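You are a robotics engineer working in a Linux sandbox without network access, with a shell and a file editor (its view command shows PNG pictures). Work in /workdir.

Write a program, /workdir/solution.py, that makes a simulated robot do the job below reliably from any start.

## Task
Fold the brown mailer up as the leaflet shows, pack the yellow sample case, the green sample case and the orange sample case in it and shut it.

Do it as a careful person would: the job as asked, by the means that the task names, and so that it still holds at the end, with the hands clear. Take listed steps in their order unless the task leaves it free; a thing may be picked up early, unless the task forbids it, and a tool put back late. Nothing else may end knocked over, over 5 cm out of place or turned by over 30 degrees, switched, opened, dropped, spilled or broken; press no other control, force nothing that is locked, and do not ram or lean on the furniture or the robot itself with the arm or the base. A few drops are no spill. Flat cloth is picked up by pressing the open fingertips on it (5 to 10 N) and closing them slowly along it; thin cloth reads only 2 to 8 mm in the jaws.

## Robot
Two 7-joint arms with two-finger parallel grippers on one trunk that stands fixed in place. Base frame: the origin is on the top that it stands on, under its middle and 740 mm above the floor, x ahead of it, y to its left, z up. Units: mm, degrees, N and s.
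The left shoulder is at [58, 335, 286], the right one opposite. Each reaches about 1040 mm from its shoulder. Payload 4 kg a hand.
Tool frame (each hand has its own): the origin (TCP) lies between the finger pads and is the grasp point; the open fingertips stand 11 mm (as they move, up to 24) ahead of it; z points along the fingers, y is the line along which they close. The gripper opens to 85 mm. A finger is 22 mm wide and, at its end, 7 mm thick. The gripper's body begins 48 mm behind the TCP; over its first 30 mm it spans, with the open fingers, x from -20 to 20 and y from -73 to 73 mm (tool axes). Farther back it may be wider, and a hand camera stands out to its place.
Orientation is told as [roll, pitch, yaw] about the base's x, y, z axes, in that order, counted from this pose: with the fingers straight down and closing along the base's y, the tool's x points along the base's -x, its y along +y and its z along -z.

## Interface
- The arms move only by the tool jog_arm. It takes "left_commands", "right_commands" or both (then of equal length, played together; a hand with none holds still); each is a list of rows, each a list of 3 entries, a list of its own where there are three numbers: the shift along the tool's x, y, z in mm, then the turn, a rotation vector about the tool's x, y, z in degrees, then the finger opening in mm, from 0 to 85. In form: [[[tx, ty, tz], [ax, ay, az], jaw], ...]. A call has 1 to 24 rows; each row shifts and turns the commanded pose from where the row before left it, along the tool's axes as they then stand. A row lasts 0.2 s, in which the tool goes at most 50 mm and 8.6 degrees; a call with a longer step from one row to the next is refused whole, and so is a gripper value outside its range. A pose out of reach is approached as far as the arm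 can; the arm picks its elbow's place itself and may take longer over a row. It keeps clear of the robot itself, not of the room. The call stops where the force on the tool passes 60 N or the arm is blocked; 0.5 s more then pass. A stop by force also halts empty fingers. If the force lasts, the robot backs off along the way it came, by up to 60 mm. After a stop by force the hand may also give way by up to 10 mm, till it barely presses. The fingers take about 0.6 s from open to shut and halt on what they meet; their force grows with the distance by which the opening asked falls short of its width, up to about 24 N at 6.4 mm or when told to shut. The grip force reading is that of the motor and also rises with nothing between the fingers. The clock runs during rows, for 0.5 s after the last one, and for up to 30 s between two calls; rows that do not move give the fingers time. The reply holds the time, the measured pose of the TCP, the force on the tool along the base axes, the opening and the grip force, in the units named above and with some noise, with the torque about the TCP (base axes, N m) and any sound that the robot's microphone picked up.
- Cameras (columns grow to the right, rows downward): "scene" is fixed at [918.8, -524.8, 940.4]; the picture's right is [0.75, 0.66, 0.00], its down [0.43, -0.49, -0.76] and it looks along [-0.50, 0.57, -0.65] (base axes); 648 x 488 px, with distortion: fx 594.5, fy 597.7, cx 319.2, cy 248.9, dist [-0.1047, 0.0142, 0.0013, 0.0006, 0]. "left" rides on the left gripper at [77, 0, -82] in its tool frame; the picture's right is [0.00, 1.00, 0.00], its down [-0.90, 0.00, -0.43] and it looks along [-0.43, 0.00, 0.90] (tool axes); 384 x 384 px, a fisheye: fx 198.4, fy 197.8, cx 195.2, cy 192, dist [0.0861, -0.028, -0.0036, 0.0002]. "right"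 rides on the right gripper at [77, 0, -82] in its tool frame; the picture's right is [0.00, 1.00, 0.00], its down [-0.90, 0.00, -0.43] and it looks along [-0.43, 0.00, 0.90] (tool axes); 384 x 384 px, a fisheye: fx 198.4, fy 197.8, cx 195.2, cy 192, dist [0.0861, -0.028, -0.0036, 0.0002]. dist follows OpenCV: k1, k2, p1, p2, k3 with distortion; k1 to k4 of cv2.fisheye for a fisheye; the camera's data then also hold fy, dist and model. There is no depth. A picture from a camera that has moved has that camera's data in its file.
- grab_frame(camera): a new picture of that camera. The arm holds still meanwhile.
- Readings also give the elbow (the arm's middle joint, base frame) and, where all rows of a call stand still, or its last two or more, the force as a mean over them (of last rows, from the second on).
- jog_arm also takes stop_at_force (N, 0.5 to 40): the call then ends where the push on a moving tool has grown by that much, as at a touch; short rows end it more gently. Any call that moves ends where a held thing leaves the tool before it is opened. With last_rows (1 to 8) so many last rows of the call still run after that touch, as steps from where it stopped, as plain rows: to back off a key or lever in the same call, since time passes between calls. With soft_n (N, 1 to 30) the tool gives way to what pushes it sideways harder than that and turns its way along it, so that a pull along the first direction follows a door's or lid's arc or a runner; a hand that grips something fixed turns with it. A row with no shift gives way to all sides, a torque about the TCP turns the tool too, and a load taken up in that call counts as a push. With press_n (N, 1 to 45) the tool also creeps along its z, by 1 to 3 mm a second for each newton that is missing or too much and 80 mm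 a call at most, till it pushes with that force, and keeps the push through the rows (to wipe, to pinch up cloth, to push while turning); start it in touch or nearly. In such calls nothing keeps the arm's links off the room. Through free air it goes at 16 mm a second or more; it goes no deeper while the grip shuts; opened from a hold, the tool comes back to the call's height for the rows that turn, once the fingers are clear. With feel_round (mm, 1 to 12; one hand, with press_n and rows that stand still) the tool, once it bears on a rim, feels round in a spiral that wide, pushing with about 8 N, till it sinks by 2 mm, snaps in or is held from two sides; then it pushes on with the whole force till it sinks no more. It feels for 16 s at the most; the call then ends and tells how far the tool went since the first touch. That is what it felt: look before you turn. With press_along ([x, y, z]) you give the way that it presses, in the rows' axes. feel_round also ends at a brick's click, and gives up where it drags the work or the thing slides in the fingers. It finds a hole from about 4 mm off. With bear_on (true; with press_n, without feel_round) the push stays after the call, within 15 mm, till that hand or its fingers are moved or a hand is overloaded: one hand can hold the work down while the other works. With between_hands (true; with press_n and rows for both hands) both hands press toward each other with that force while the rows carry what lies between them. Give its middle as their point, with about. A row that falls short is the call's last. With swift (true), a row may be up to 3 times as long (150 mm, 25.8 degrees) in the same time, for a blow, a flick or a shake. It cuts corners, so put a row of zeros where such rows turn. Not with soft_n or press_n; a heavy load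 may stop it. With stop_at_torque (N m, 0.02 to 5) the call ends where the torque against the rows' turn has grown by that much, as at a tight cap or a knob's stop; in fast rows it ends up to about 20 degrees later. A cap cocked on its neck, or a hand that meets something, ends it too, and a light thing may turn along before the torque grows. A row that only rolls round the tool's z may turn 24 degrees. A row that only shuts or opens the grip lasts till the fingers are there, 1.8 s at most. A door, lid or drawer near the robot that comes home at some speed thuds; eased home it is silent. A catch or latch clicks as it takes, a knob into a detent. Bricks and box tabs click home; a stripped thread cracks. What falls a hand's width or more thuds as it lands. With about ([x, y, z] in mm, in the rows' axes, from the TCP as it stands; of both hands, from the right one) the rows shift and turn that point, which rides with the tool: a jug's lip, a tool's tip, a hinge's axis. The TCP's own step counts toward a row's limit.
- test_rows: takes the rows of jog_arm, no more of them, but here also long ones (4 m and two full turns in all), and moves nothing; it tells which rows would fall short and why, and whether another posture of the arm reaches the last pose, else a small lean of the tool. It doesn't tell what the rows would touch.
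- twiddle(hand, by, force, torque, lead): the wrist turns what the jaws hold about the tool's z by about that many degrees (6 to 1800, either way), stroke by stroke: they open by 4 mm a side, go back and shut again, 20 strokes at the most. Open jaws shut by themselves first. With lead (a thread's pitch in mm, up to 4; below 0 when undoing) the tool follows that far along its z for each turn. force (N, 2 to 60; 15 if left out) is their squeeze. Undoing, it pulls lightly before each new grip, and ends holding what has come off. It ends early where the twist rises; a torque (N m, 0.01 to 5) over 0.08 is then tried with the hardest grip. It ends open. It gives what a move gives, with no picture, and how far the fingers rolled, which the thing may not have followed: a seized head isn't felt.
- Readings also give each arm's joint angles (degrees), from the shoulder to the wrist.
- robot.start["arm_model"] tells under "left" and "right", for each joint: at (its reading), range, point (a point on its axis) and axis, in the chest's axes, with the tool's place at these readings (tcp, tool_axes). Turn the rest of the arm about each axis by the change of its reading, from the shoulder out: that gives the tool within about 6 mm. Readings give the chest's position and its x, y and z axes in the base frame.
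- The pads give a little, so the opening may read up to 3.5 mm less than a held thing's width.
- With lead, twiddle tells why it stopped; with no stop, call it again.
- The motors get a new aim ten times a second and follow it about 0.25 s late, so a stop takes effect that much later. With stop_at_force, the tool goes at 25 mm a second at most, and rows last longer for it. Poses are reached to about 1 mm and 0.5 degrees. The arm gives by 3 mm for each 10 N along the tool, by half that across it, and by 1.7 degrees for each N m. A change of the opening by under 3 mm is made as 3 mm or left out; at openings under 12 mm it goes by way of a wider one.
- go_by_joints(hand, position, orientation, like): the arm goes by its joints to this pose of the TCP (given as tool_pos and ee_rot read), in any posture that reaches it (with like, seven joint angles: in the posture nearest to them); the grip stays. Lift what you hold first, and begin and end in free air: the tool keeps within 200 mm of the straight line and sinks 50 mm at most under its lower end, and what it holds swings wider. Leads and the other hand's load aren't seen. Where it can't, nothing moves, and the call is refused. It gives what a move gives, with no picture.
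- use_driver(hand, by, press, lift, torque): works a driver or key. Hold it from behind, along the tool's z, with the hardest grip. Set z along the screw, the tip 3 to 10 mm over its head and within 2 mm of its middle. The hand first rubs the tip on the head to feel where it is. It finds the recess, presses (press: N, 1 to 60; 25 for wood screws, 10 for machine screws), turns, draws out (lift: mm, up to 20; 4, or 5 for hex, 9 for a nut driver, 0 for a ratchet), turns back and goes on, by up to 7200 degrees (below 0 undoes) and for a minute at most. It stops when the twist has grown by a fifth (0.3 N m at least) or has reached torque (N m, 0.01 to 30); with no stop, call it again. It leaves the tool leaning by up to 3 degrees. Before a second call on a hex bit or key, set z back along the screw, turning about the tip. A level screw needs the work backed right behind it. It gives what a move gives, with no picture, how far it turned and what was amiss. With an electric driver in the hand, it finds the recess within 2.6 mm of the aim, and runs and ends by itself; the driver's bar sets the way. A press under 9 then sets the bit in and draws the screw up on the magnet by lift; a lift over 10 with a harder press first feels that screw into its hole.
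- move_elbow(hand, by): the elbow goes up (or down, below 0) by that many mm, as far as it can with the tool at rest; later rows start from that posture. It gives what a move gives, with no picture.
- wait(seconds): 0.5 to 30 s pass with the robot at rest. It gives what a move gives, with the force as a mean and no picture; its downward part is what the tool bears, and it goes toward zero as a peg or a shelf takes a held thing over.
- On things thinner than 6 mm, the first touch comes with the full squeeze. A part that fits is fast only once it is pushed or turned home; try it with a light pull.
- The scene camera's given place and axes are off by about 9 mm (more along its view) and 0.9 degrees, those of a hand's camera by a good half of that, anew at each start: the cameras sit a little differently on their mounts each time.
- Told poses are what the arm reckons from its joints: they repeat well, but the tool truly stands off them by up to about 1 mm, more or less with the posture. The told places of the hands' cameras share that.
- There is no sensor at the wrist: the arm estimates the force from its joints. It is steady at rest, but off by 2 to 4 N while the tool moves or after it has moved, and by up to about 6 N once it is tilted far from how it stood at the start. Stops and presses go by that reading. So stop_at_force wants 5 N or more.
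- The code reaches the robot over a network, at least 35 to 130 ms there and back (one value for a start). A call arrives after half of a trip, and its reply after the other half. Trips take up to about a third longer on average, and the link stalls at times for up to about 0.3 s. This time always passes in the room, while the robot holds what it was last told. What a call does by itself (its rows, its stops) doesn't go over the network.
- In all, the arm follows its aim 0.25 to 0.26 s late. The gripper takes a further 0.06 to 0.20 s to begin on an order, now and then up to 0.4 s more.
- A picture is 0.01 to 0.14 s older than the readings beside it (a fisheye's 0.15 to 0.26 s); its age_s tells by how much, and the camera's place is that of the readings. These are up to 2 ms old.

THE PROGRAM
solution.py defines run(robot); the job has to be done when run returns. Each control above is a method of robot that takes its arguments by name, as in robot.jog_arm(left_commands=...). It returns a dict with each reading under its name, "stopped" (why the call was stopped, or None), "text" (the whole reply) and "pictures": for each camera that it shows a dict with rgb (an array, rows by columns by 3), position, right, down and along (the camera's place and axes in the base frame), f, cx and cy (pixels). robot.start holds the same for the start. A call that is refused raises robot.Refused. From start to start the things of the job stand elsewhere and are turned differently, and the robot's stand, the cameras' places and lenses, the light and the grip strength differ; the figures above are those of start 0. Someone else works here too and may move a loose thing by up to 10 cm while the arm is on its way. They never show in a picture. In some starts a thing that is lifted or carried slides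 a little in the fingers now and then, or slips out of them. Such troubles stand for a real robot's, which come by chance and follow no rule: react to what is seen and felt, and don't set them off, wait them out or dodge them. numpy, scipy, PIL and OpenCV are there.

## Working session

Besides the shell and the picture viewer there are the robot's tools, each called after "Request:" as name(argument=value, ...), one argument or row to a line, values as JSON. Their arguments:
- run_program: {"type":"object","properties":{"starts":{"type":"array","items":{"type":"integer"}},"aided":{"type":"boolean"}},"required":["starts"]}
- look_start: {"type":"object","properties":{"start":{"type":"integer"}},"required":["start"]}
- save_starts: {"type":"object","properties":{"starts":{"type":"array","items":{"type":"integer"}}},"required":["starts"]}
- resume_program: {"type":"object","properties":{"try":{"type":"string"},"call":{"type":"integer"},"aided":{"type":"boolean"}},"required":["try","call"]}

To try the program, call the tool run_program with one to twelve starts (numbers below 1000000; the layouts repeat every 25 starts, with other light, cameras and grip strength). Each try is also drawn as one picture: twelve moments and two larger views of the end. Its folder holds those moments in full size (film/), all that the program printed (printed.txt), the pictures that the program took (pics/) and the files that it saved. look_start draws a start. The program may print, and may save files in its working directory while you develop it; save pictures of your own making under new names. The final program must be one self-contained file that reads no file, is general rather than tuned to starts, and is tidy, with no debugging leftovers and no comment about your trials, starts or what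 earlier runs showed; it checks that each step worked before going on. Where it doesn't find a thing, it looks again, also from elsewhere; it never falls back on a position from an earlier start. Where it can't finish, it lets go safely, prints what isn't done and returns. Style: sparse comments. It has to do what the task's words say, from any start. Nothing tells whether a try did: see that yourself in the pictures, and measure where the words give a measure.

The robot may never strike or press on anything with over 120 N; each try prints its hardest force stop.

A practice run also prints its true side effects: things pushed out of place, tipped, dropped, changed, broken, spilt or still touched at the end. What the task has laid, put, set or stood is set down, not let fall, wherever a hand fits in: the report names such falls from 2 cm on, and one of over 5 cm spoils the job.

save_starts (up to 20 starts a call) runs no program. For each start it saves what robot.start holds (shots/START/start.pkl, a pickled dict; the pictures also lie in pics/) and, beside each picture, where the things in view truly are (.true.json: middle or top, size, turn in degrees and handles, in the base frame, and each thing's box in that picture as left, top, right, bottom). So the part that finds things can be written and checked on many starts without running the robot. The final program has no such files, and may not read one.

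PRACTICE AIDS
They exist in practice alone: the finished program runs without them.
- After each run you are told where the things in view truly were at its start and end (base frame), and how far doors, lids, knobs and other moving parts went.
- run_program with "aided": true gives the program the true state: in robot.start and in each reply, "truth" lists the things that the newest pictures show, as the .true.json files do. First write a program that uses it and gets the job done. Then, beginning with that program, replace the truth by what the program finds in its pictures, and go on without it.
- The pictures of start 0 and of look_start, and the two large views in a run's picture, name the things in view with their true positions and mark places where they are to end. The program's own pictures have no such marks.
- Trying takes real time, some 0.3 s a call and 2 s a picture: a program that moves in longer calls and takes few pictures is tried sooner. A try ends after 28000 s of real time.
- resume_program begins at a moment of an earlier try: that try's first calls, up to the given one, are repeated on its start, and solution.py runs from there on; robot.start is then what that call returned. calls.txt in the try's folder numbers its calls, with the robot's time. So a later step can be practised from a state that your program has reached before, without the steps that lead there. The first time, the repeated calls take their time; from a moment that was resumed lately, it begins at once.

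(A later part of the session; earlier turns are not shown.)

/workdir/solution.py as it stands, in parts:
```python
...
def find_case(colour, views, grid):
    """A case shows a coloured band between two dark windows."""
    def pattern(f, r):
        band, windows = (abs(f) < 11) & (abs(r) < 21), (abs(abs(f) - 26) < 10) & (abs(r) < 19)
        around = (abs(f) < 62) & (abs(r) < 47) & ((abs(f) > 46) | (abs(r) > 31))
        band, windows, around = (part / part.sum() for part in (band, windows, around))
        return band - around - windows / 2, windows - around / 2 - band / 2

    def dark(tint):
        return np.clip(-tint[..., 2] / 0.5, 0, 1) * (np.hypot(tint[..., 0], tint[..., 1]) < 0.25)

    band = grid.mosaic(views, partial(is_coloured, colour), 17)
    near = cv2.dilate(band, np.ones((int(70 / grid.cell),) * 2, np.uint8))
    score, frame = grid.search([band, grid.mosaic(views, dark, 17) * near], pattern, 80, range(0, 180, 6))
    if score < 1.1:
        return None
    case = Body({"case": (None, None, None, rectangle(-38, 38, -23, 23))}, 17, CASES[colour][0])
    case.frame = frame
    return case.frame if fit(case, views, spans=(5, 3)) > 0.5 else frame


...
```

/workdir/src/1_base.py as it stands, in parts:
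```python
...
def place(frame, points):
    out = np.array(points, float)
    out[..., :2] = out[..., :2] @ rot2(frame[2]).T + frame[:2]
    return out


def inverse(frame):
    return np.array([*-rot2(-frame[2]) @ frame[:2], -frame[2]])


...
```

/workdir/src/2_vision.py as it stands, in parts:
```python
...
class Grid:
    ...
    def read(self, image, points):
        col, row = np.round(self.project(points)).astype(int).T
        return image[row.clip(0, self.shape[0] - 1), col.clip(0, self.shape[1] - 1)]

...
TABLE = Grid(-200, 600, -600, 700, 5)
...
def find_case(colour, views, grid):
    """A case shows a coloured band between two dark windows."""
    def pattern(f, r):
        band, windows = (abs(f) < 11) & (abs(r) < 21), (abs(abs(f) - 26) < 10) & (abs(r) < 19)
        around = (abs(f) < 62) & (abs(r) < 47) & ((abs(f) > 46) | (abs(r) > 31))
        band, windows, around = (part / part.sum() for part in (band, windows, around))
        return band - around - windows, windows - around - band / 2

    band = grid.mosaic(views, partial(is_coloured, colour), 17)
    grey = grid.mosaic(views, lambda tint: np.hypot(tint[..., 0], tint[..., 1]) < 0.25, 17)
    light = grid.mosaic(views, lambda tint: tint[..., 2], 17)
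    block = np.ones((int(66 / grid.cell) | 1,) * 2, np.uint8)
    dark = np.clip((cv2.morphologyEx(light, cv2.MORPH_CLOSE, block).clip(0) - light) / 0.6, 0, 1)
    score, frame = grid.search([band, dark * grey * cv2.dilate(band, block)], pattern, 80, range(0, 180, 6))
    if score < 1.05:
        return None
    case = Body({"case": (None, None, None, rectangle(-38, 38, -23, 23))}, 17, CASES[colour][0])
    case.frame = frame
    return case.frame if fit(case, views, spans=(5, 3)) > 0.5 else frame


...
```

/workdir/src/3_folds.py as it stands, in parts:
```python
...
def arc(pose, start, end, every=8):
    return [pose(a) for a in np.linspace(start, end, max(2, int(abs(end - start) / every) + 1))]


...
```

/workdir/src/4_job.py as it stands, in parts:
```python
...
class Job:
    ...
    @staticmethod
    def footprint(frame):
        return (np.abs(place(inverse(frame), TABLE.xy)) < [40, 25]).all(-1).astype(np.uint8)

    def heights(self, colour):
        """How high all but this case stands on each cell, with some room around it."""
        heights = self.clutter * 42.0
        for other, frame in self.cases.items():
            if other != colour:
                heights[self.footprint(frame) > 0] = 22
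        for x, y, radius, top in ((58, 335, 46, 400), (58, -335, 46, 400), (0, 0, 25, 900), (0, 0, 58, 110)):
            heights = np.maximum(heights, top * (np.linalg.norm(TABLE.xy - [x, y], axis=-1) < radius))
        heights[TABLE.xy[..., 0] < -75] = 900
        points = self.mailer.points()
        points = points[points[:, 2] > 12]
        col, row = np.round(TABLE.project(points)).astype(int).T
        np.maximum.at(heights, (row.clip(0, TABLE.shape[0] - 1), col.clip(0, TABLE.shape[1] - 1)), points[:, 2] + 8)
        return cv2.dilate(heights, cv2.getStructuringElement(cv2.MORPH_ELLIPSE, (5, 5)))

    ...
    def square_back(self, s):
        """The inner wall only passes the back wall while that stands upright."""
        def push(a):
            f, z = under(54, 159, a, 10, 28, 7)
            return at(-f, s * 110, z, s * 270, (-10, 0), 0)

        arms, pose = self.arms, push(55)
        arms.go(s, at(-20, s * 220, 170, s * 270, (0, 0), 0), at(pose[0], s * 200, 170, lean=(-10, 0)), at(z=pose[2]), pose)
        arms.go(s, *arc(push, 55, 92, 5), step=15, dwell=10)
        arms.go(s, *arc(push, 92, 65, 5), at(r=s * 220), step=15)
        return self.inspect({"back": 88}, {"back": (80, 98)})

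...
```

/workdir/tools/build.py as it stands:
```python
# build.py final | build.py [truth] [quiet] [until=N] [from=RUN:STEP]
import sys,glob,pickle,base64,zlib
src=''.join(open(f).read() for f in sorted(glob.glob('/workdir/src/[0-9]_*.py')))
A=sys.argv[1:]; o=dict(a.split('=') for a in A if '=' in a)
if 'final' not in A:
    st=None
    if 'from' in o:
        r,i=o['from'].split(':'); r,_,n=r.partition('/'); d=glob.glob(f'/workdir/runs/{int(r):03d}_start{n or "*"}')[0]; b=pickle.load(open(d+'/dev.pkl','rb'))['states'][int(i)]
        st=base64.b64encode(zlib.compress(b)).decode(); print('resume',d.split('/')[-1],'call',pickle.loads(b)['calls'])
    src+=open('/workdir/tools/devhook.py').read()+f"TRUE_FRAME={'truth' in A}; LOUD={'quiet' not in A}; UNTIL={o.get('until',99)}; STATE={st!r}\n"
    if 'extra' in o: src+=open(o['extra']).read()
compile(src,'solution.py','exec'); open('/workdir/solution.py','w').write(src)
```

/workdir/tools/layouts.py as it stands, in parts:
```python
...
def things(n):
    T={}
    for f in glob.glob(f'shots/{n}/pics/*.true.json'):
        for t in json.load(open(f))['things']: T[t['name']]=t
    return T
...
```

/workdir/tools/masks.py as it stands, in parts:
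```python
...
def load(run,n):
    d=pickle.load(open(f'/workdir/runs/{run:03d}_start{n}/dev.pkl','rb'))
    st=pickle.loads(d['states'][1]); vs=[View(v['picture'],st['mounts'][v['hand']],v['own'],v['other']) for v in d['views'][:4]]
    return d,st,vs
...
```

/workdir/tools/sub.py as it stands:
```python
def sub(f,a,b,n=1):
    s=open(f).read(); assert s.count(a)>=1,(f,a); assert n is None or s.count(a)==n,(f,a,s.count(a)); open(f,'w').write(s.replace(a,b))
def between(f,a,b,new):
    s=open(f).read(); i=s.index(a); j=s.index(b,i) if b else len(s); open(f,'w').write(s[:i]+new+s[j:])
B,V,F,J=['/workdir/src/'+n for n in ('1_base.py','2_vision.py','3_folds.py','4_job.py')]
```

```bash
cd /workdir && python3 - <<'E'
exec(open('/workdir/tools/sub.py').read())
sub(V,'score < 1.05','score < 1.1')
sub(J,'''        heights = self.clutter * 42.0
''','''        heights = self.clutter * 42.0 * (self.footprint(self.cases[colour], 20) == 0)
''')
sub(J,'''    def footprint(frame):
        return (np.abs(place(inverse(frame), TABLE.xy)) < [40, 25]).all(-1).astype(np.uint8)''','''    def footprint(frame, margin=0):
        return (np.abs(place(inverse(frame), TABLE.xy)) - margin < [40, 25]).all(-1).astype(np.uint8)''')
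sub(J,'arc(push, 55, 92, 5)','arc(push, 55, 90.3, 5)')
sub(J,'arc(push, 92, 65, 5)','arc(push, 90.3, 65, 5)')
E
for d in runs/049_* runs/054_* runs/055_*; do echo "$(basename $d): $(grep -E '^  (yellow|green|orange) v' $d/log.txt | sed -E 's/ err .* true/ /; s/ None true/ N/' | awk '{k=substr($1,1,1); p=$3" "$4; if(last[k]!=p) printf "%s%s(%s) ", k,$2,p; last[k]=p}') $(grep -c 'held thing' $d/log.txt)"; done; grep -h 'band' runs/05[45]_*/log.txt | grep -E 'z(8|9|10)[0-9] ' | awk '{print $7,$8,$9,$10,$11}' | sort -n | sed -n '1,4p;$p'
```

```text
049_start26: yv0(228 -212) gv0(39 -207) ov0(286 411) gv37(-12 -198) gv42(53 -175) gv44(86 -148)  4
049_start53: yv0(246 -316) gv0(94 -225) ov0(174 334) gv39(178 -196)  6
049_start56: yv0(303 -204) gv0(92 -230) ov0(193 459) gv37(145 -179)  4
049_start60: yv0(220 -147) gv0(67 -172) ov0(240 465) yv32(220 -179) gv38(100 -150) gv39(169 -197)  5
049_start62: yv0(246 -252) gv0(23 -168) ov0(179 393) gv39(103 -149) ov45(236 375)  5
049_start63: yv0(323 -291) gv0(181 -290) ov0(326 311) ov42(N 81) ov51(81 688)  4
049_start65: yv0(282 -253) gv0(17 -118) ov0(240 292) gv40(83 -95) gv42(87 -105) ov47(N 47) ov56(47 671)  6
049_start67: yv0(155 -253) gv0(54 -159) ov0(205 449) yv32(179 -233)  5
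049_start68: yv0(319 -342) gv0(45 -206) ov0(326 329) ov7(240 334) gv43(116 -164) ov48(N -15) ov57(-15 666)  4
049_start69: yv0(181 -294) gv0(68 -193) ov0(191 365) gv37(116 -163) ov43(258 342)  4
049_start70: yv0(148 -203) gv0(255 -175) ov0(236 372) ov42(249 405)  5
049_start73: yv0(236 -192) gv0(-2 -219) ov0(187 450) yv32(304 -219)  5
054_start63: yv0(323 -291) gv0(181 -290) ov0(326 311) yv31(333 -217) ov45(342 370)  1
054_start65: yv0(282 -253) gv0(17 -118) ov0(240 292) gv38(83 -95) gv40(92 -100) gv43(110 -102) ov52(320 370)  1
055_start52: yv0(156 -222) gv0(56 -155) ov0(220 407) gv37(91 -150)  1
055_start54: yv0(248 -192) gv0(138 -145) ov0(218 409)  1
055_start57: yv0(79 -123) gv0(149 -209) ov0(297 413) yv28(133 -136) yv33(161 -118) gv39(180 -200)  0
055_start59: yv0(270 -182) gv0(109 -219) ov0(198 424) yv34(290 -211) gv40(153 -180)  1
055_start60: yv0(220 -147) gv0(67 -172) ov0(240 465) yv30(240 -180) gv36(102 -160)  1
055_start61: yv0(263 -202) gv0(76 -169) ov0(252 428) ov44(313 328)  2
055_start66: yv0(255 -215) gv0(106 -217) ov0(209 365)  1
055_start68: yv0(319 -342) gv0(45 -206) ov0(326 329) gv34(91 -158) ov39(339 370)  1
055_start72: yv0(207 -273) gv0(118 -183) ov0(173 348) yv29(N 207) yv30(207 -273)  1
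055_start73: yv0(236 -192) gv0(-2 -219) ov0(187 450) gv35(64 -196) gv37(52 -124) gv42(70 -129)  1
-0.9 -0.7 -0 z89 t0
-0.7 -0.6 -0 z89 t0
-0.5 0.3 -0 z89 t0
-0.4 -0.5 -0 z90 t0
3.1 -0.6 0 z89 t0
```

```bash
cd /workdir && python3 tools/build.py quiet >/dev/null; python3 - <<'E'
exec(open('/workdir/tools/off.py').read())
st=pickle.load(open('/workdir/shots/21/start.pkl','rb'))
print(st['text'][:900])
t=things(21) if True else None
print({k:(np.round(v,0).tolist() if not isinstance(v,dict) else v) for k,v in list(t.items())[:12]} if isinstance(t,dict) else t)
ims=[cv2.resize(st['pictures'][k]['rgb'],(640,480) if k=='scene' else (480,480)) for k in ('scene','left','right')]
Image.fromarray(np.hstack(ims)).save('/workdir/view/a.png')
E
```

```text
time: 0.0
left_tool_pos: [422.2, 576.1, 302.0]
left_ee_rot: [0.0, 0.0, 0.0]
left_contact_force: [0.0, 0.0, 0.0]
left_torque: [0.0, 0.0, 0.0]
left_finger_gap: 85.3
left_grip_force: 0.0
left_joint angles: [-16.8, 18.8, 24.7, 85.9, -8.0, 77.0, -137.8]
left_elbow: [190.8, 376.0, 682.9]
right_tool_pos: [370.3, 68.5, 308.9]
right_ee_rot: [0.1, -0.1, -0.1]
right_contact_force: [0.0, 0.0, 0.0]
right_torque: [0.0, 0.0, 0.0]
right_finger_gap: 85.3
right_grip_force: 0.1
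right_joint angles: [53.2, 27.2, 2.1, 70.3, -1.0, 82.4, 128.8]
right_elbow: [180.0, -179.0, 660.0]
chest position: [0.0, 0.2, 285.9]
chest axes: [[1.0, -0.0002, 0.0], [0.0002, 1.0, 0.0], [0.0, 0.0, 1.0]]
{'brown mailer': {'name': 'brown mailer', 'centre': [124.0, 181.0, 2.0], 'size': [196.0, 108.0, 3.0], 'yaw': -131.0, 'tilt': 0, 'foot_top_z': [0.0, 3.0], 'box': [-29, -26, 78, 95]}, 'yellow sample case': {'name': 'yellow sample case', 'centre': [218.0, 453.0, 9.0], 'size': [76.0, 46.0, 17.0], 'yaw': -129.0, 'tilt': 0, 'foot_top_z': [0.0, 17.0], 'box': [92, 11, 152, 62]}, 'brown mailer inside': {'name': 'brown mailer inside', 'top': [127.0, 178.0, 3.0], 'size': [152.0, 81.0], 'yaw': -131.0}, 'green sample case': {'name': 'green sample case', 'centre': [404.0, 270.0, 9.0], 'size': [76.0, 46.0, 17.0], 'yaw': -157.0, 'tilt': 0, 'foot_top_z': [0.0, 17.0], 'box': [32, 119, 70, 165]}, 'orange sample case': {'name': 'orange sample case', 'centre': [40.0, -111.0, 9.0], 'size': [76.0, 46.0, 17.0], 'yaw': -82.0, 'tilt': 0, 'foot_top_z': [0.0, 17.0]}, 'blue cord reel': {'name': 'blue cord reel', 'centre': [421.0, 534.0, 15.0], 'size': [56.0, 56.0, 30.0], 'yaw': -135.0, 'tilt': 0, 'foot_top_z': [0.0, 30.0], 'box': [154, 127, 187, 162]}, 'leaflet': {'name': 'leaflet', 'centre': [329.0, -143.0, 133.0], 'size': [420.0, 193.0, 265.0], 'yaw': -136.0, 'tilt': 0, 'foot_top_z': [0.0, 265.0], 'box': [-43, 90, 11, 199]}, 'red cord reel': {'name': 'red cord reel', 'centre': [329.0, 484.0, 15.0], 'size': [56.0, 56.0, 30.0], 'yaw': -135.0, 'tilt': 0, 'foot_top_z': [0.0, 30.0], 'box': [121, 75, 160, 111]}, 'brown mailer tuck flap': {'name': 'brown mailer tuck flap', 'centre': [311.0, 16.0, 2.0], 'handles': [[327.0, 3.0, 2.0]], 'moves': 'turns', 'axis': [-0.66, -0.75, 0.0], 'pivot': [290.0, 35.0, 2.0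], 'now': -0.0, 'shut_open': [90.0, 0.0], 'box': [-38, 78, 11, 150]}, 'brown mailer left lid wing': {'name': 'brown mailer left lid wing', 'centre': [324.0, 152.0, 2.0], 'handles': [[347.0, 162.0, 2.0]], 'moves': 'turns', 'axis': [0.75, -0.66, 0.0], 'pivot': [307.0, 135.0, 2.0], 'now': 0.0, 'shut_open': [90.0, 0.0], 'box': [0, 86, 27, 134]}, 'cord comb': {'name': 'cord comb', 'centre': [481.0, 714.0, 15.0], 'size': [148.0, 16.0, 30.0], 'yaw': -132.0, 'tilt': 0, 'foot_top_z': [0.0, 30.0], 'box': [235, 145, 289, 201]}, 'yellow cord reel': {'name': 'yellow cord reel', 'centre': [502.0, 445.0, 15.0], 'size': [56.0, 56.0, 30.0], 'yaw': -135.0, 'tilt': 0, 'foot_top_z': [0.0, 30.0], 'box': [114, 169, 144, 200]}}
```

View /workdir/view/a.png

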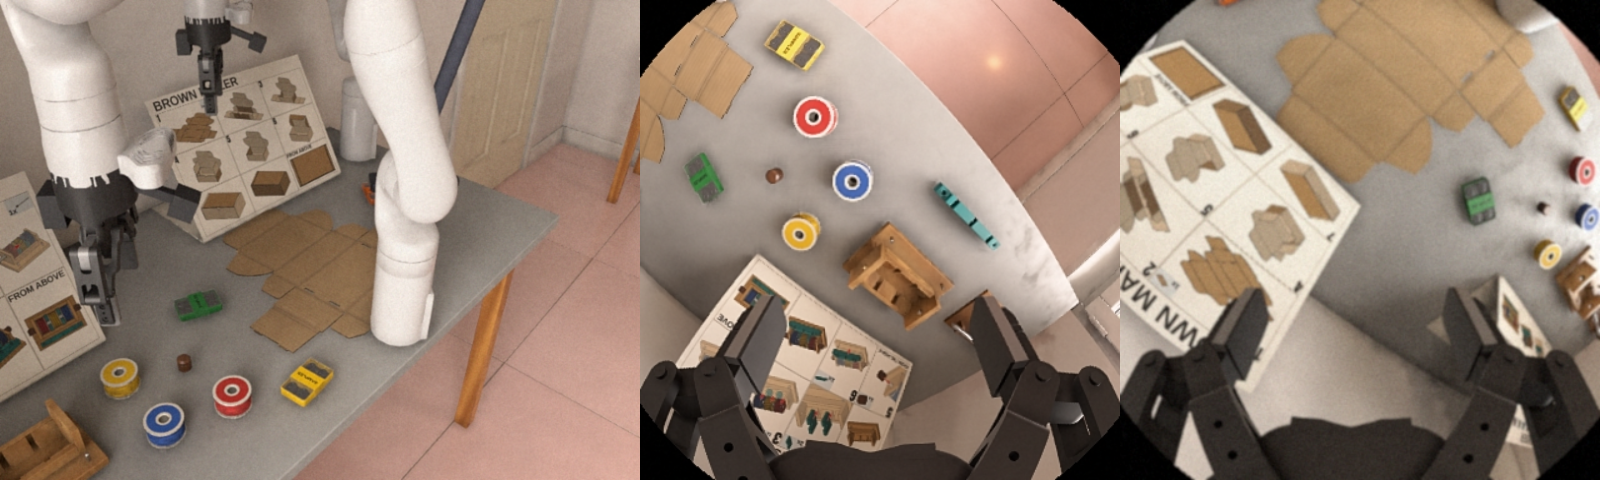

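Request:
run_program(
  starts=[75,80,83,89,96,99,87,94,91,97],
  aided=true,
)

```text
start 75: the program ran to its end; ended at 806 s after 357 calls; force stops 0; side effects: none; picture: runs/057_start75/film.png
truly, at the start (base frame, mm): brown mailer middle [194.0, 156.0, 2.0], turned 113.0 degrees; yellow sample case middle [159.0, -75.0, 9.0], turned 76.0 degrees; brown mailer inside top [191.0, 154.0, 3.0], turned 113.0 degrees; green sample case middle [65.0, -137.0, 9.0], turned -60.0 degrees; orange sample case middle [317.0, 378.0, 9.0], turned -11.0 degrees; brown mailer left front ear middle [318.0, 79.0, 2.0], turned to -0.0 degrees (shut 90.0, open 0.0); brown mailer left inner wall middle [271.0, -28.0, 2.0], turned to -0.0 degrees (shut 90.0, open 0.0); brown mailer left wall top middle [258.0, 4.0, 2.0], turned to -0.0 degrees (shut 90.0, open 0.0); brown mailer left outer wall middle [245.0, 36.0, 2.0], turned to 0.0 degrees (shut 90.0, open 0.0); brown mailer front wall middle [273.0, 189.0, 2.0], turned to 0.0 degrees (shut 90.0, open 0.0); brown mailer left back ear middle [163.0, 14.0, 2.0], turned to 0.0 degrees (shut 90.0, open 0.0); brown mailer back wall middle [115.0, 123.0, 2.0], turned to 0.0 degrees (shut 90.0, open 0.0); brown mailer left lid wing middle [81.0, -11.0, 2.0], turned to 0.0 degrees (shut 90.0, open 0.0); brown mailer right front ear middle [226.0, 298.0, 2.0], turned to -0.0 degrees (shut 90.0, open 0.0); red cord reel middle [260.0, -325.0, 15.0], turned 90.0 degrees
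truly, at the end (base frame, mm): brown mailer middle [328.0, 92.0, 2.0], turned 92.0 degrees; brown mailer left wall top middle [331.0, -3.0, 65.0], turned to 81.9 degrees (shut 90.0, open 0.0); brown mailer right wall top middle [325.0, 187.0, 65.0], turned to 85.1 degrees (shut 90.0, open 0.0); brown mailer left lid wing middle [330.0, 6.0, 40.0], turned to 92.0 degrees (shut 90.0, open 0.0); brown mailer left outer wall middle [331.0, -6.0, 33.0], turned to 89.6 degrees (shut 90.0, open 0.0); brown mailer right outer wall middle [325.0, 191.0, 33.0], turned to 89.6 degrees (shut 90.0, open 0.0); brown mailer left inner wall middle [331.0, 1.0, 35.0], turned to 97.4 degrees (shut 90.0, open 0.0); brown mailer right lid wing middle [324.0, 177.0, 40.0], turned to 94.2 degrees (shut 90.0, open 0.0); brown mailer right inner wall middle [325.0, 183.0, 34.0], turned to 94.3 degrees (shut 90.0, open 0.0); brown mailer lid middle [328.0, 92.0, 63.0], turned to 90.3 degrees (shut 90.0, open 0.0); brown mailer back wall middle [275.0, 90.0, 33.0], turned to 91.2 degrees (shut 90.0, open 0.0); red cord reel middle [260.0, -325.0, 15.0], turned 90.0 degrees; brown mailer tuck flap middle [379.0, 94.0, 34.0], turned to 89.3 degrees (shut 90.0, open 0.0); brown mailer front wall middle [382.0, 94.0, 33.0], turned to 89.2 degrees (shut 90.0, open 0.0); rod knob middle [150.0, -330.0, 11.0], turned -90.0 degrees; blue cord reel middle [230.0, -425.0, 15.0], turned 90.0 degrees
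truly, parts that move: brown mailer left front ear turns from 90 (shut) to 0 (open) degrees: -0 at the start, -13.4 to 159.5 on the way, 89.5 at the end; brown mailer left inner wall turns from 90 (shut) to 0 (open) degrees: -0 at the start, -0 to 109.9 on the way, 97.4 at the end; brown mailer left wall top turns from 90 (shut) to 0 (open) degrees: -0 at the start, -0.4 to 98.6 on the way, 81.9 at the end; brown mailer left outer wall turns from 90 (shut) to 0 (open) degrees: 0 at the start, 0 to 90.4 on the way, 89.6 at the end; brown mailer front wall turns from 90 (shut) to 0 (open) degrees: 0 at the start, 0 to 141.4 on the way, 89.2 at the end; brown mailer left back ear turns from 90 (shut) to 0 (open) degrees: 0 at the start, -69.2 to 156.7 on the way, 89.5 at the end; brown mailer back wall turns from 90 (shut) to 0 (open) degrees: 0 at the start, 0 to 159.9 on the way, 91.2 at the end; brown mailer left lid wing turns from 90 (shut) to 0 (open) degrees: 0 at the start, 0 to 158.4 on the way, 92 at the end
DONE

start 80: the program ran to its end; ended at 770 s after 345 calls; force stops 0; side effects: none; picture: runs/057_start80/film.png
truly, at the start (base frame, mm): brown mailer middle [271.0, 22.0, 2.0], turned 77.0 degrees; yellow sample case middle [300.0, -273.0, 9.0], turned -11.0 degrees; brown mailer inside top [267.0, 23.0, 3.0], turned 77.0 degrees; green sample case middle [68.0, -224.0, 9.0], turned 120.0 degrees; orange sample case middle [155.0, 286.0, 9.0], turned 87.0 degrees; brown mailer right front ear middle [380.0, 117.0, 2.0], turned to -0.0 degrees (shut 90.0, open 0.0); brown mailer right wall top middle [309.0, 182.0, 2.0], turned to 0.0 degrees (shut 90.0, open 0.0); brown mailer right outer wall middle [301.0, 148.0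, 2.0], turned to -0.0 degrees (shut 90.0, open 0.0); brown mailer right inner wall middle [317.0, 215.0, 2.0], turned to 0.0 degrees (shut 90.0, open 0.0); brown mailer front wall middle [354.0, 2.0, 2.0], turned to 0.0 degrees (shut 90.0, open 0.0); red cord reel middle [260.0, -425.0, 15.0], turned 90.0 degrees; brown mailer left front ear middle [325.0, -113.0, 2.0], turned to -0.0 degrees (shut 90.0, open 0.0); brown mailer right back ear middle [217.0, 157.0, 2.0], turned to 0.0 degrees (shut 90.0, open 0.0); brown mailer left inner wall middle [224.0, -172.0, 2.0], turned to 0.0 degrees (shut 90.0, open 0.0); brown mailer left wall top middle [232.0, -139.0, 2.0], turned to 0.0 degrees (shut 90.0, open 0.0); brown mailer back wall middle [188.0, 42.0, 2.0], turned to -0.0 degrees (shut 90.0, open 0.0)
truly, at the end (base frame, mm): brown mailer left wall top middle [346.0, -5.0, 65.0], turned to 84.5 degrees (shut 90.0, open 0.0); brown mailer right wall top middle [339.0, 186.0, 65.0], turned to 86.4 degrees (shut 90.0, open 0.0); brown mailer left outer wall middle [346.0, -8.0, 33.0], turned to 89.6 degrees (shut 90.0, open 0.0); brown mailer left lid wing middle [345.0, 5.0, 40.0], turned to 93.0 degrees (shut 90.0, open 0.0); brown mailer right lid wing middle [339.0, 177.0, 40.0], turned to 92.4 degrees (shut 90.0, open 0.0); brown mailer right outer wall middle [339.0, 189.0, 33.0], turned to 89.6 degrees (shut 90.0, open 0.0); brown mailer left inner wall middle [346.0, -1.0, 34.0], turned to 94.8 degrees (shut 90.0, open 0.0); brown mailer right inner wall middle [339.0, 182.0, 34.0], turned to 92.9 degrees (shut 90.0, open 0.0); brown mailer lid middle [342.0, 91.0, 63.0], turned to 90.6 degrees (shut 90.0, open 0.0); brown mailer back wall middle [289.0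, 89.0, 33.0], turned to 91.0 degrees (shut 90.0, open 0.0); brown mailer tuck flap middle [394.0, 92.0, 33.0], turned to 89.0 degrees (shut 90.0, open 0.0); brown mailer front wall middle [397.0, 92.0, 33.0], turned to 89.3 degrees (shut 90.0, open 0.0); red cord reel middle [260.0, -425.0, 15.0], turned 90.0 degrees; rod knob middle [150.0, -430.0, 11.0], turned -90.0 degrees
truly, parts that move: brown mailer right front ear turns from 90 (shut) to 0 (open) degrees: -0 at the start, -12.9 to 156.3 on the way, 89.5 at the end; brown mailer right wall top turns from 90 (shut) to 0 (open) degrees: 0 at the start, 0 to 98.6 on the way, 86.4 at the end; brown mailer right outer wall turns from 90 (shut) to 0 (open) degrees: -0 at the start, -0.1 to 90.3 on the way, 89.6 at the end; brown mailer right inner wall turns from 90 (shut) to 0 (open) degrees: 0 at the start, 0 to 109.1 on the way, 92.9 at the end; brown mailer front wall turns from 90 (shut) to 0 (open) degrees: 0 at the start, 0 to 141.2 on the way, 89.3 at the end; brown mailer left front ear turns from 90 (shut) to 0 (open) degrees: -0 at the start, -12.9 to 157.8 on the way, 89.5 at the end; brown mailer right back ear turns from 90 (shut) to 0 (open) degrees: 0 at the start, -70.6 to 166.3 on the way, 89.5 at the end; brown mailer left inner wall turns from 90 (shut) to 0 (open) degrees: 0 at the start, 0 to 108.1 on the way, 94.8 at the end
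DONE

start 83: the program ran to its end; ended at 754 s after 328 calls; force stops 0; side effects: none; picture: runs/057_start83/film.png
truly, at the start (base frame, mm): brown mailer middle [276.0, 107.0, 2.0], turned 94.0 degrees; yellow sample case middle [275.0, -212.0, 9.0], turned -83.0 degrees; brown mailer inside top [272.0, 106.0, 3.0], turned 94.0 degrees; green sample case middle [-5.0, -197.0, 9.0], turned -110.0 degrees; orange sample case middle [265.0, 447.0, 9.0], turned -80.0 degrees; brown mailer left front ear middle [367.0, -7.0, 2.0], turned to -0.0 degrees (shut 90.0, open 0.0); brown mailer left wall top middle [286.0, -58.0, 2.0], turned to 0.0 degrees (shut 90.0, open 0.0); brown mailer left inner wall middle [288.0, -92.0, 2.0], turned to 0.0 degrees (shut 90.0, open 0.0); brown mailer left outer wall middle [284.0, -23.0, 2.0], turned to -0.0 degrees (shut 90.0, open 0.0); brown mailer front wall middle [361.0, 112.0, 2.0], turned to 0.0 degrees (shut 90.0, open 0.0); brown mailer left back ear middle [199.0, -17.0, 2.0], turned to 0.0 degrees (shut 90.0, open 0.0); brown mailer right front ear middle [352.0, 230.0, 2.0], turned to -0.0 degrees (shut 90.0, open 0.0); brown mailer back wall middle [190.0, 101.0, 2.0], turned to -0.0 degrees (shut 90.0, open 0.0); brown mailer right inner wall middle [264.0, 305.0, 2.0], turned to 0.0 degrees (shut 90.0, open 0.0); brown mailer right wall top middle [266.0, 271.0, 2.0], turned to 0.0 degrees (shut 90.0, open 0.0); red cord reel middle [260.0, -325.0, 15.0], turned 90.0 degrees
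truly, at the end (base frame, mm): brown mailer left wall top middle [330.0, -6.0, 65.0], turned to 82.8 degrees (shut 90.0, open 0.0); brown mailer right wall top middle [322.0, 184.0, 65.0], turned to 85.2 degrees (shut 90.0, open 0.0); brown mailer left lid wing middle [329.0, 3.0, 40.0], turned to 92.1 degrees (shut 90.0, open 0.0); brown mailer left outer wall middle [330.0, -10.0, 33.0], turned to 89.6 degrees (shut 90.0, open 0.0); brown mailer right outer wall middle [322.0, 187.0, 33.0], turned to 89.6 degrees (shut 90.0, open 0.0); brown mailer right lid wing middle [322.0, 174.0, 40.0], turned to 93.6 degrees (shut 90.0, open 0.0); brown mailer left inner wall middle [330.0, -2.0, 34.0], turned to 96.5 degrees (shut 90.0, open 0.0); brown mailer right inner wall middle [322.0, 180.0, 34.0], turned to 94.1 degrees (shut 90.0, open 0.0); brown mailer lid middle [326.0, 89.0, 63.0], turned to 90.6 degrees (shut 90.0, open 0.0); brown mailer back wall middle [273.0, 87.0, 33.0], turned to 91.1 degrees (shut 90.0, open 0.0); red cord reel middle [260.0, -325.0, 15.0], turned 90.0 degrees; brown mailer front wall middle [381.0, 91.0, 33.0], turned to 89.3 degrees (shut 90.0, open 0.0); rod knob middle [150.0, -330.0, 11.0], turned -90.0 degrees; blue cord reel middle [230.0, -425.0, 15.0], turned 90.0 degrees; yellow cord reel middle [110.0, -420.0, 15.0], turned 90.0 degrees
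truly, parts that move: brown mailer left front ear turns from 90 (shut) to 0 (open) degrees: -0 at the start, -15.9 to 159.2 on the way, 89.5 at the end; brown mailer left wall top turns from 90 (shut) to 0 (open) degrees: 0 at the start, -0.4 to 98.9 on the way, 82.8 at the end; brown mailer left inner wall turns from 90 (shut) to 0 (open) degrees: 0 at the start, 0 to 109.2 on the way, 96.5 at the end; brown mailer left outer wall turns from 90 (shut) to 0 (open) degrees: -0 at the start, -0 to 90.4 on the way, 89.6 at the end; brown mailer front wall turns from 90 (shut) to 0 (open) degrees: 0 at the start, 0 to 142.2 on the way, 89.3 at the end; brown mailer left back ear turns from 90 (shut) to 0 (open) degrees: 0 at the start, -68.7 to 153.5 on the way, 89.5 at the end; brown mailer right front ear turns from 90 (shut) to 0 (open) degrees: -0 at the start, -15.9 to 156.7 on the way, 89.5 at the end; brown mailer back wall turns from 90 (shut) to 0 (open) degrees: -0 at the start, -0 to 159.7 on the way, 91.1 at the end
DONE

start 89: the program ran to its end; ended at 871 s after 378 calls; force stops 0; side effects: none; picture: runs/057_start89/film.png
truly, at the start (base frame, mm): brown mailer middle [248.0, 141.0, 2.0], turned 62.0 degrees; yellow sample case middle [43.0, -202.0, 9.0], turned -82.0 degrees; brown mailer inside top [244.0, 142.0, 3.0], turned 62.0 degrees; green sample case middle [335.0, -124.0, 9.0], turned 111.0 degrees; orange sample case middle [221.0, 451.0, 9.0], turned 124.0 degrees; brown mailer left front ear middle [266.0, -4.0, 2.0], turned to -0.0 degrees (shut 90.0, open 0.0); brown mailer front wall middle [323.0, 101.0, 2.0], turned to 0.0 degrees (shut 90.0, open 0.0); brown mailer right inner wall middle [341.0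, 316.0, 2.0], turned to 0.0 degrees (shut 90.0, open 0.0); brown mailer left outer wall middle [187.0, 26.0, 2.0], turned to -0.0 degrees (shut 90.0, open 0.0); brown mailer left wall top middle [170.0, -5.0, 2.0], turned to 0.0 degrees (shut 90.0, open 0.0); brown mailer right wall top middle [325.0, 286.0, 2.0], turned to 0.0 degrees (shut 90.0, open 0.0); brown mailer left inner wall middle [154.0, -35.0, 2.0], turned to 0.0 degrees (shut 90.0, open 0.0); brown mailer right front ear middle [378.0, 206.0, 2.0], turned to -0.0 degrees (shut 90.0, open 0.0); brown mailer right outer wall middle [308.0, 255.0, 2.0], turned to -0.0 degrees (shut 90.0, open 0.0); brown mailer left back ear middle [118.0, 75.0, 2.0], turned to 0.0 degrees (shut 90.0, open 0.0); brown mailer back wall middle [172.0, 181.0, 2.0], turned to -0.0 degrees (shut 90.0, open 0.0)
truly, at the end (base frame, mm): brown mailer left wall top middle [340.0, -4.0, 65.0], turned to 81.4 degrees (shut 90.0, open 0.0); brown mailer right wall top middle [343.0, 187.0, 65.0], turned to 89.0 degrees (shut 90.0, open 0.0); brown mailer left lid wing middle [339.0, 5.0, 40.0], turned to 91.2 degrees (shut 90.0, open 0.0); brown mailer left outer wall middle [340.0, -7.0, 33.0], turned to 89.6 degrees (shut 90.0, open 0.0); brown mailer right outer wall middle [343.0, 190.0, 33.0], turned to 89.6 degrees (shut 90.0, open 0.0); brown mailer right lid wing middle [342.0, 176.0, 40.0], turned to 95.3 degrees (shut 90.0, open 0.0); brown mailer left inner wall middle [340.0, 0.0, 35.0], turned to 97.8 degrees (shut 90.0, open 0.0); brown mailer right inner wall middle [343.0, 183.0, 34.0], turned to 90.3 degrees (shut 90.0, open 0.0); brown mailer lid middle [341.0, 91.0, 63.0], turned to 90.5 degrees (shut 90.0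, open 0.0); brown mailer back wall middle [288.0, 92.0, 33.0], turned to 91.2 degrees (shut 90.0, open 0.0); red cord reel middle [260.0, -325.0, 15.0], turned 90.0 degrees; brown mailer tuck flap middle [393.0, 91.0, 33.0], turned to 89.1 degrees (shut 90.0, open 0.0); brown mailer front wall middle [396.0, 91.0, 33.0], turned to 89.2 degrees (shut 90.0, open 0.0); rod knob middle [150.0, -330.0, 11.0], turned -90.0 degrees; blue cord reel middle [230.0, -425.0, 15.0], turned 90.0 degrees; yellow cord reel middle [110.0, -420.0, 15.0], turned 90.0 degrees
truly, parts that move: brown mailer left front ear turns from 90 (shut) to 0 (open) degrees: -0 at the start, -17.8 to 157 on the way, 89.5 at the end; brown mailer front wall turns from 90 (shut) to 0 (open) degrees: 0 at the start, -0.4 to 143 on the way, 89.2 at the end; brown mailer right inner wall turns from 90 (shut) to 0 (open) degrees: 0 at the start, 0 to 108.8 on the way, 90.3 at the end; brown mailer left outer wall turns from 90 (shut) to 0 (open) degrees: -0 at the start, -0 to 90.4 on the way, 89.6 at the end; brown mailer left wall top turns from 90 (shut) to 0 (open) degrees: 0 at the start, -0.4 to 98.6 on the way, 81.4 at the end; brown mailer right wall top turns from 90 (shut) to 0 (open) degrees: 0 at the start, 0 to 98.4 on the way, 89 at the end; brown mailer left inner wall turns from 90 (shut) to 0 (open) degrees: 0 at the start, 0 to 109.2 on the way, 97.8 at the end; brown mailer right front ear turns from 90 (shut) to 0 (open) degrees: -0 at the start, -17.8 to 158.7 on the way, 89.5 at the end
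DONE

start 96: the program ran to its end; ended at 50 s after 20 calls; force stops 1, the hardest at 60 N; side effects: none; picture: runs/057_start96/film.png
truly, at the start (base frame, mm): brown mailer middle [124.0, 181.0, 2.0], turned -131.0 degrees; yellow sample case middle [218.0, 453.0, 9.0], turned -129.0 degrees; brown mailer inside top [127.0, 178.0, 3.0], turned -131.0 degrees; green sample case middle [404.0, 270.0, 9.0], turned -157.0 degrees; orange sample case middle [40.0, -111.0, 9.0], turned -82.0 degrees; leaflet middle [329.0, -143.0, 133.0], turned -136.0 degrees; brown mailer tuck flap middle [311.0, 16.0, 2.0], turned to -0.0 degrees (shut 90.0, open 0.0); brown mailer left lid wing middle [324.0, 152.0, 2.0], turned to 0.0 degrees (shut 90.0, open 0.0); blue cord reel middle [421.0, 534.0, 15.0], turned -135.0 degrees; brown mailer lid middle [251.0, 69.0, 2.0], turned to 0.0 degrees (shut 90.0, open 0.0); red cord reel middle [329.0, 484.0, 15.0], turned -135.0 degrees; rod knob middle [410.0, 410.0, 11.0], turned 45.0 degrees; yellow cord reel middle [502.0, 445.0, 15.0], turned -135.0 degrees; brown mailer left back ear middle [265.0, 215.0, 2.0], turned to 0.0 degrees (shut 90.0, open 0.0); brown mailer back wall middle [188.0, 124.0, 2.0], turned to 0.0 degrees (shut 90.0, open 0.0); brown mailer right lid wing middle [179.0, -14.0, 2.0], turned to 0.0 degrees (shut 90.0, open 0.0)
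truly, at the end (base frame, mm): brown mailer middle [124.0, 181.0, 2.0], turned -131.0 degrees; yellow sample case middle [218.0, 453.0, 9.0], turned -129.0 degrees; brown mailer inside top [127.0, 178.0, 3.0], turned -131.0 degrees; green sample case middle [404.0, 270.0, 9.0], turned -157.0 degrees; orange sample case middle [40.0, -111.0, 9.0], turned -82.0 degrees; leaflet middle [329.0, -143.0, 133.0], turned -136.0 degrees; rod knob middle [410.0, 410.0, 11.0], turned 45.0 degrees; yellow cord reel middle [502.0, 445.0, 15.0], turned -135.0 degrees; brown mailer tuck flap middle [311.0, 16.0, 2.0], turned to -0.0 degrees (shut 90.0, open 0.0); red cord reel middle [329.0, 484.0, 15.0], turned -135.0 degrees; brown mailer left inner wall middle [255.0, 330.0, 2.0], turned to -0.0 degrees (shut 90.0, open 0.0); blue cord reel middle [421.0, 534.0, 15.0], turned -135.0 degrees; brown mailer left wall top middle [233.0, 305.0, 2.0], turned to -0.0 degrees (shut 90.0, open 0.0); brown mailer left back ear middle [265.0, 215.0, 2.0], turned to 0.0 degrees (shut 90.0, open 0.0); brown mailer left lid wing middle [324.0, 152.0, 2.0], turned to 0.0 degrees (shut 90.0, open 0.0); brown mailer left outer wall middle [210.0, 278.0, 2.0], turned to -0.0 degrees (shut 90.0, open 0.0)
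truly, parts that move: brown mailer tuck flap turns from 90 (shut) to 0 (open) degrees: -0 at the start, -0 to -0 on the way, -0 at the end; brown mailer left lid wing turns from 90 (shut) to 0 (open) degrees: 0 at the start, 0 to 0 on the way, 0 at the end; brown mailer lid turns from 90 (shut) to 0 (open) degrees: 0 at the start, 0 to 0 on the way, 0 at the end; brown mailer left back ear turns from 90 (shut) to 0 (open) degrees: 0 at the start, 0 to 0 on the way, 0 at the end; brown mailer back wall turns from 90 (shut) to 0 (open) degrees: 0 at the start, 0 to 0 on the way, 0 at the end; brown mailer right lid wing turns from 90 (shut) to 0 (open) degrees: 0 at the start, 0 to 0 on the way, 0 at the end; brown mailer left inner wall turns from 90 (shut) to 0 (open) degrees: -0 at the start, -0 to -0 on the way, -0 at the end; brown mailer left wall top turns from 90 (shut) to 0 (open) degrees: -0 at the start, -0 to -0 on the way, -0 at the end
  ! look the table over call 9: Failed("the blank's front does not face a table edge that the arms can work at")
  ! look the table over call 14: Failed('stopped (right hand): the force on the tool passed its limit at 60 N (the readings are from after the stop); the commanded pose is now the measured one')
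  ! look the table over call 18: Failed('stopped in row 2 (right hand): the arm was blocked (hand on something outside); the commanded pose is now the measured one')
GAVE UP 0 look the table over stopped in row 2 (right hand): the arm was blocked (hand on something outside); the commanded pose is now the measured one

start 99: the program ran to its end; ended at 803 s after 353 calls; force stops 0; side effects: none; picture: runs/057_start99/film.png
truly, at the start (base frame, mm): brown mailer middle [199.0, 82.0, 2.0], turned 124.0 degrees; yellow sample case middle [226.0, -257.0, 9.0], turned -42.0 degrees; brown mailer inside top [196.0, 80.0, 3.0], turned 124.0 degrees; green sample case middle [101.0, -221.0, 9.0], turned -89.0 degrees; orange sample case middle [325.0, 333.0, 9.0], turned -153.0 degrees; brown mailer left front ear middle [335.0, 30.0, 2.0], turned to -0.0 degrees (shut 90.0, open 0.0); brown mailer front wall middle [270.0, 130.0, 2.0], turned to 0.0 degrees (shut 90.0, open 0.0); brown mailer left inner wall middle [309.0, -83.0, 2.0], turned to 0.0 degrees (shut 90.0, open 0.0); brown mailer left wall top middle [290.0, -55.0, 2.0], turned to 0.0 degrees (shut 90.0, open 0.0); brown mailer left outer wall middle [271.0, -26.0, 2.0], turned to -0.0 degrees (shut 90.0, open 0.0); brown mailer right front ear middle [203.0, 228.0, 2.0], turned to -0.0 degrees (shut 90.0, open 0.0); brown mailer left back ear middle [195.0, -63.0, 2.0], turned to 0.0 degrees (shut 90.0, open 0.0); red cord reel middle [260.0, -375.0, 15.0], turned 90.0 degrees; brown mailer right outer wall middle [127.0, 191.0, 2.0], turned to -0.0 degrees (shut 90.0, open 0.0); brown mailer left lid wing middle [119.0, -103.0, 2.0], turned to 0.0 degrees (shut 90.0, open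 0.0)
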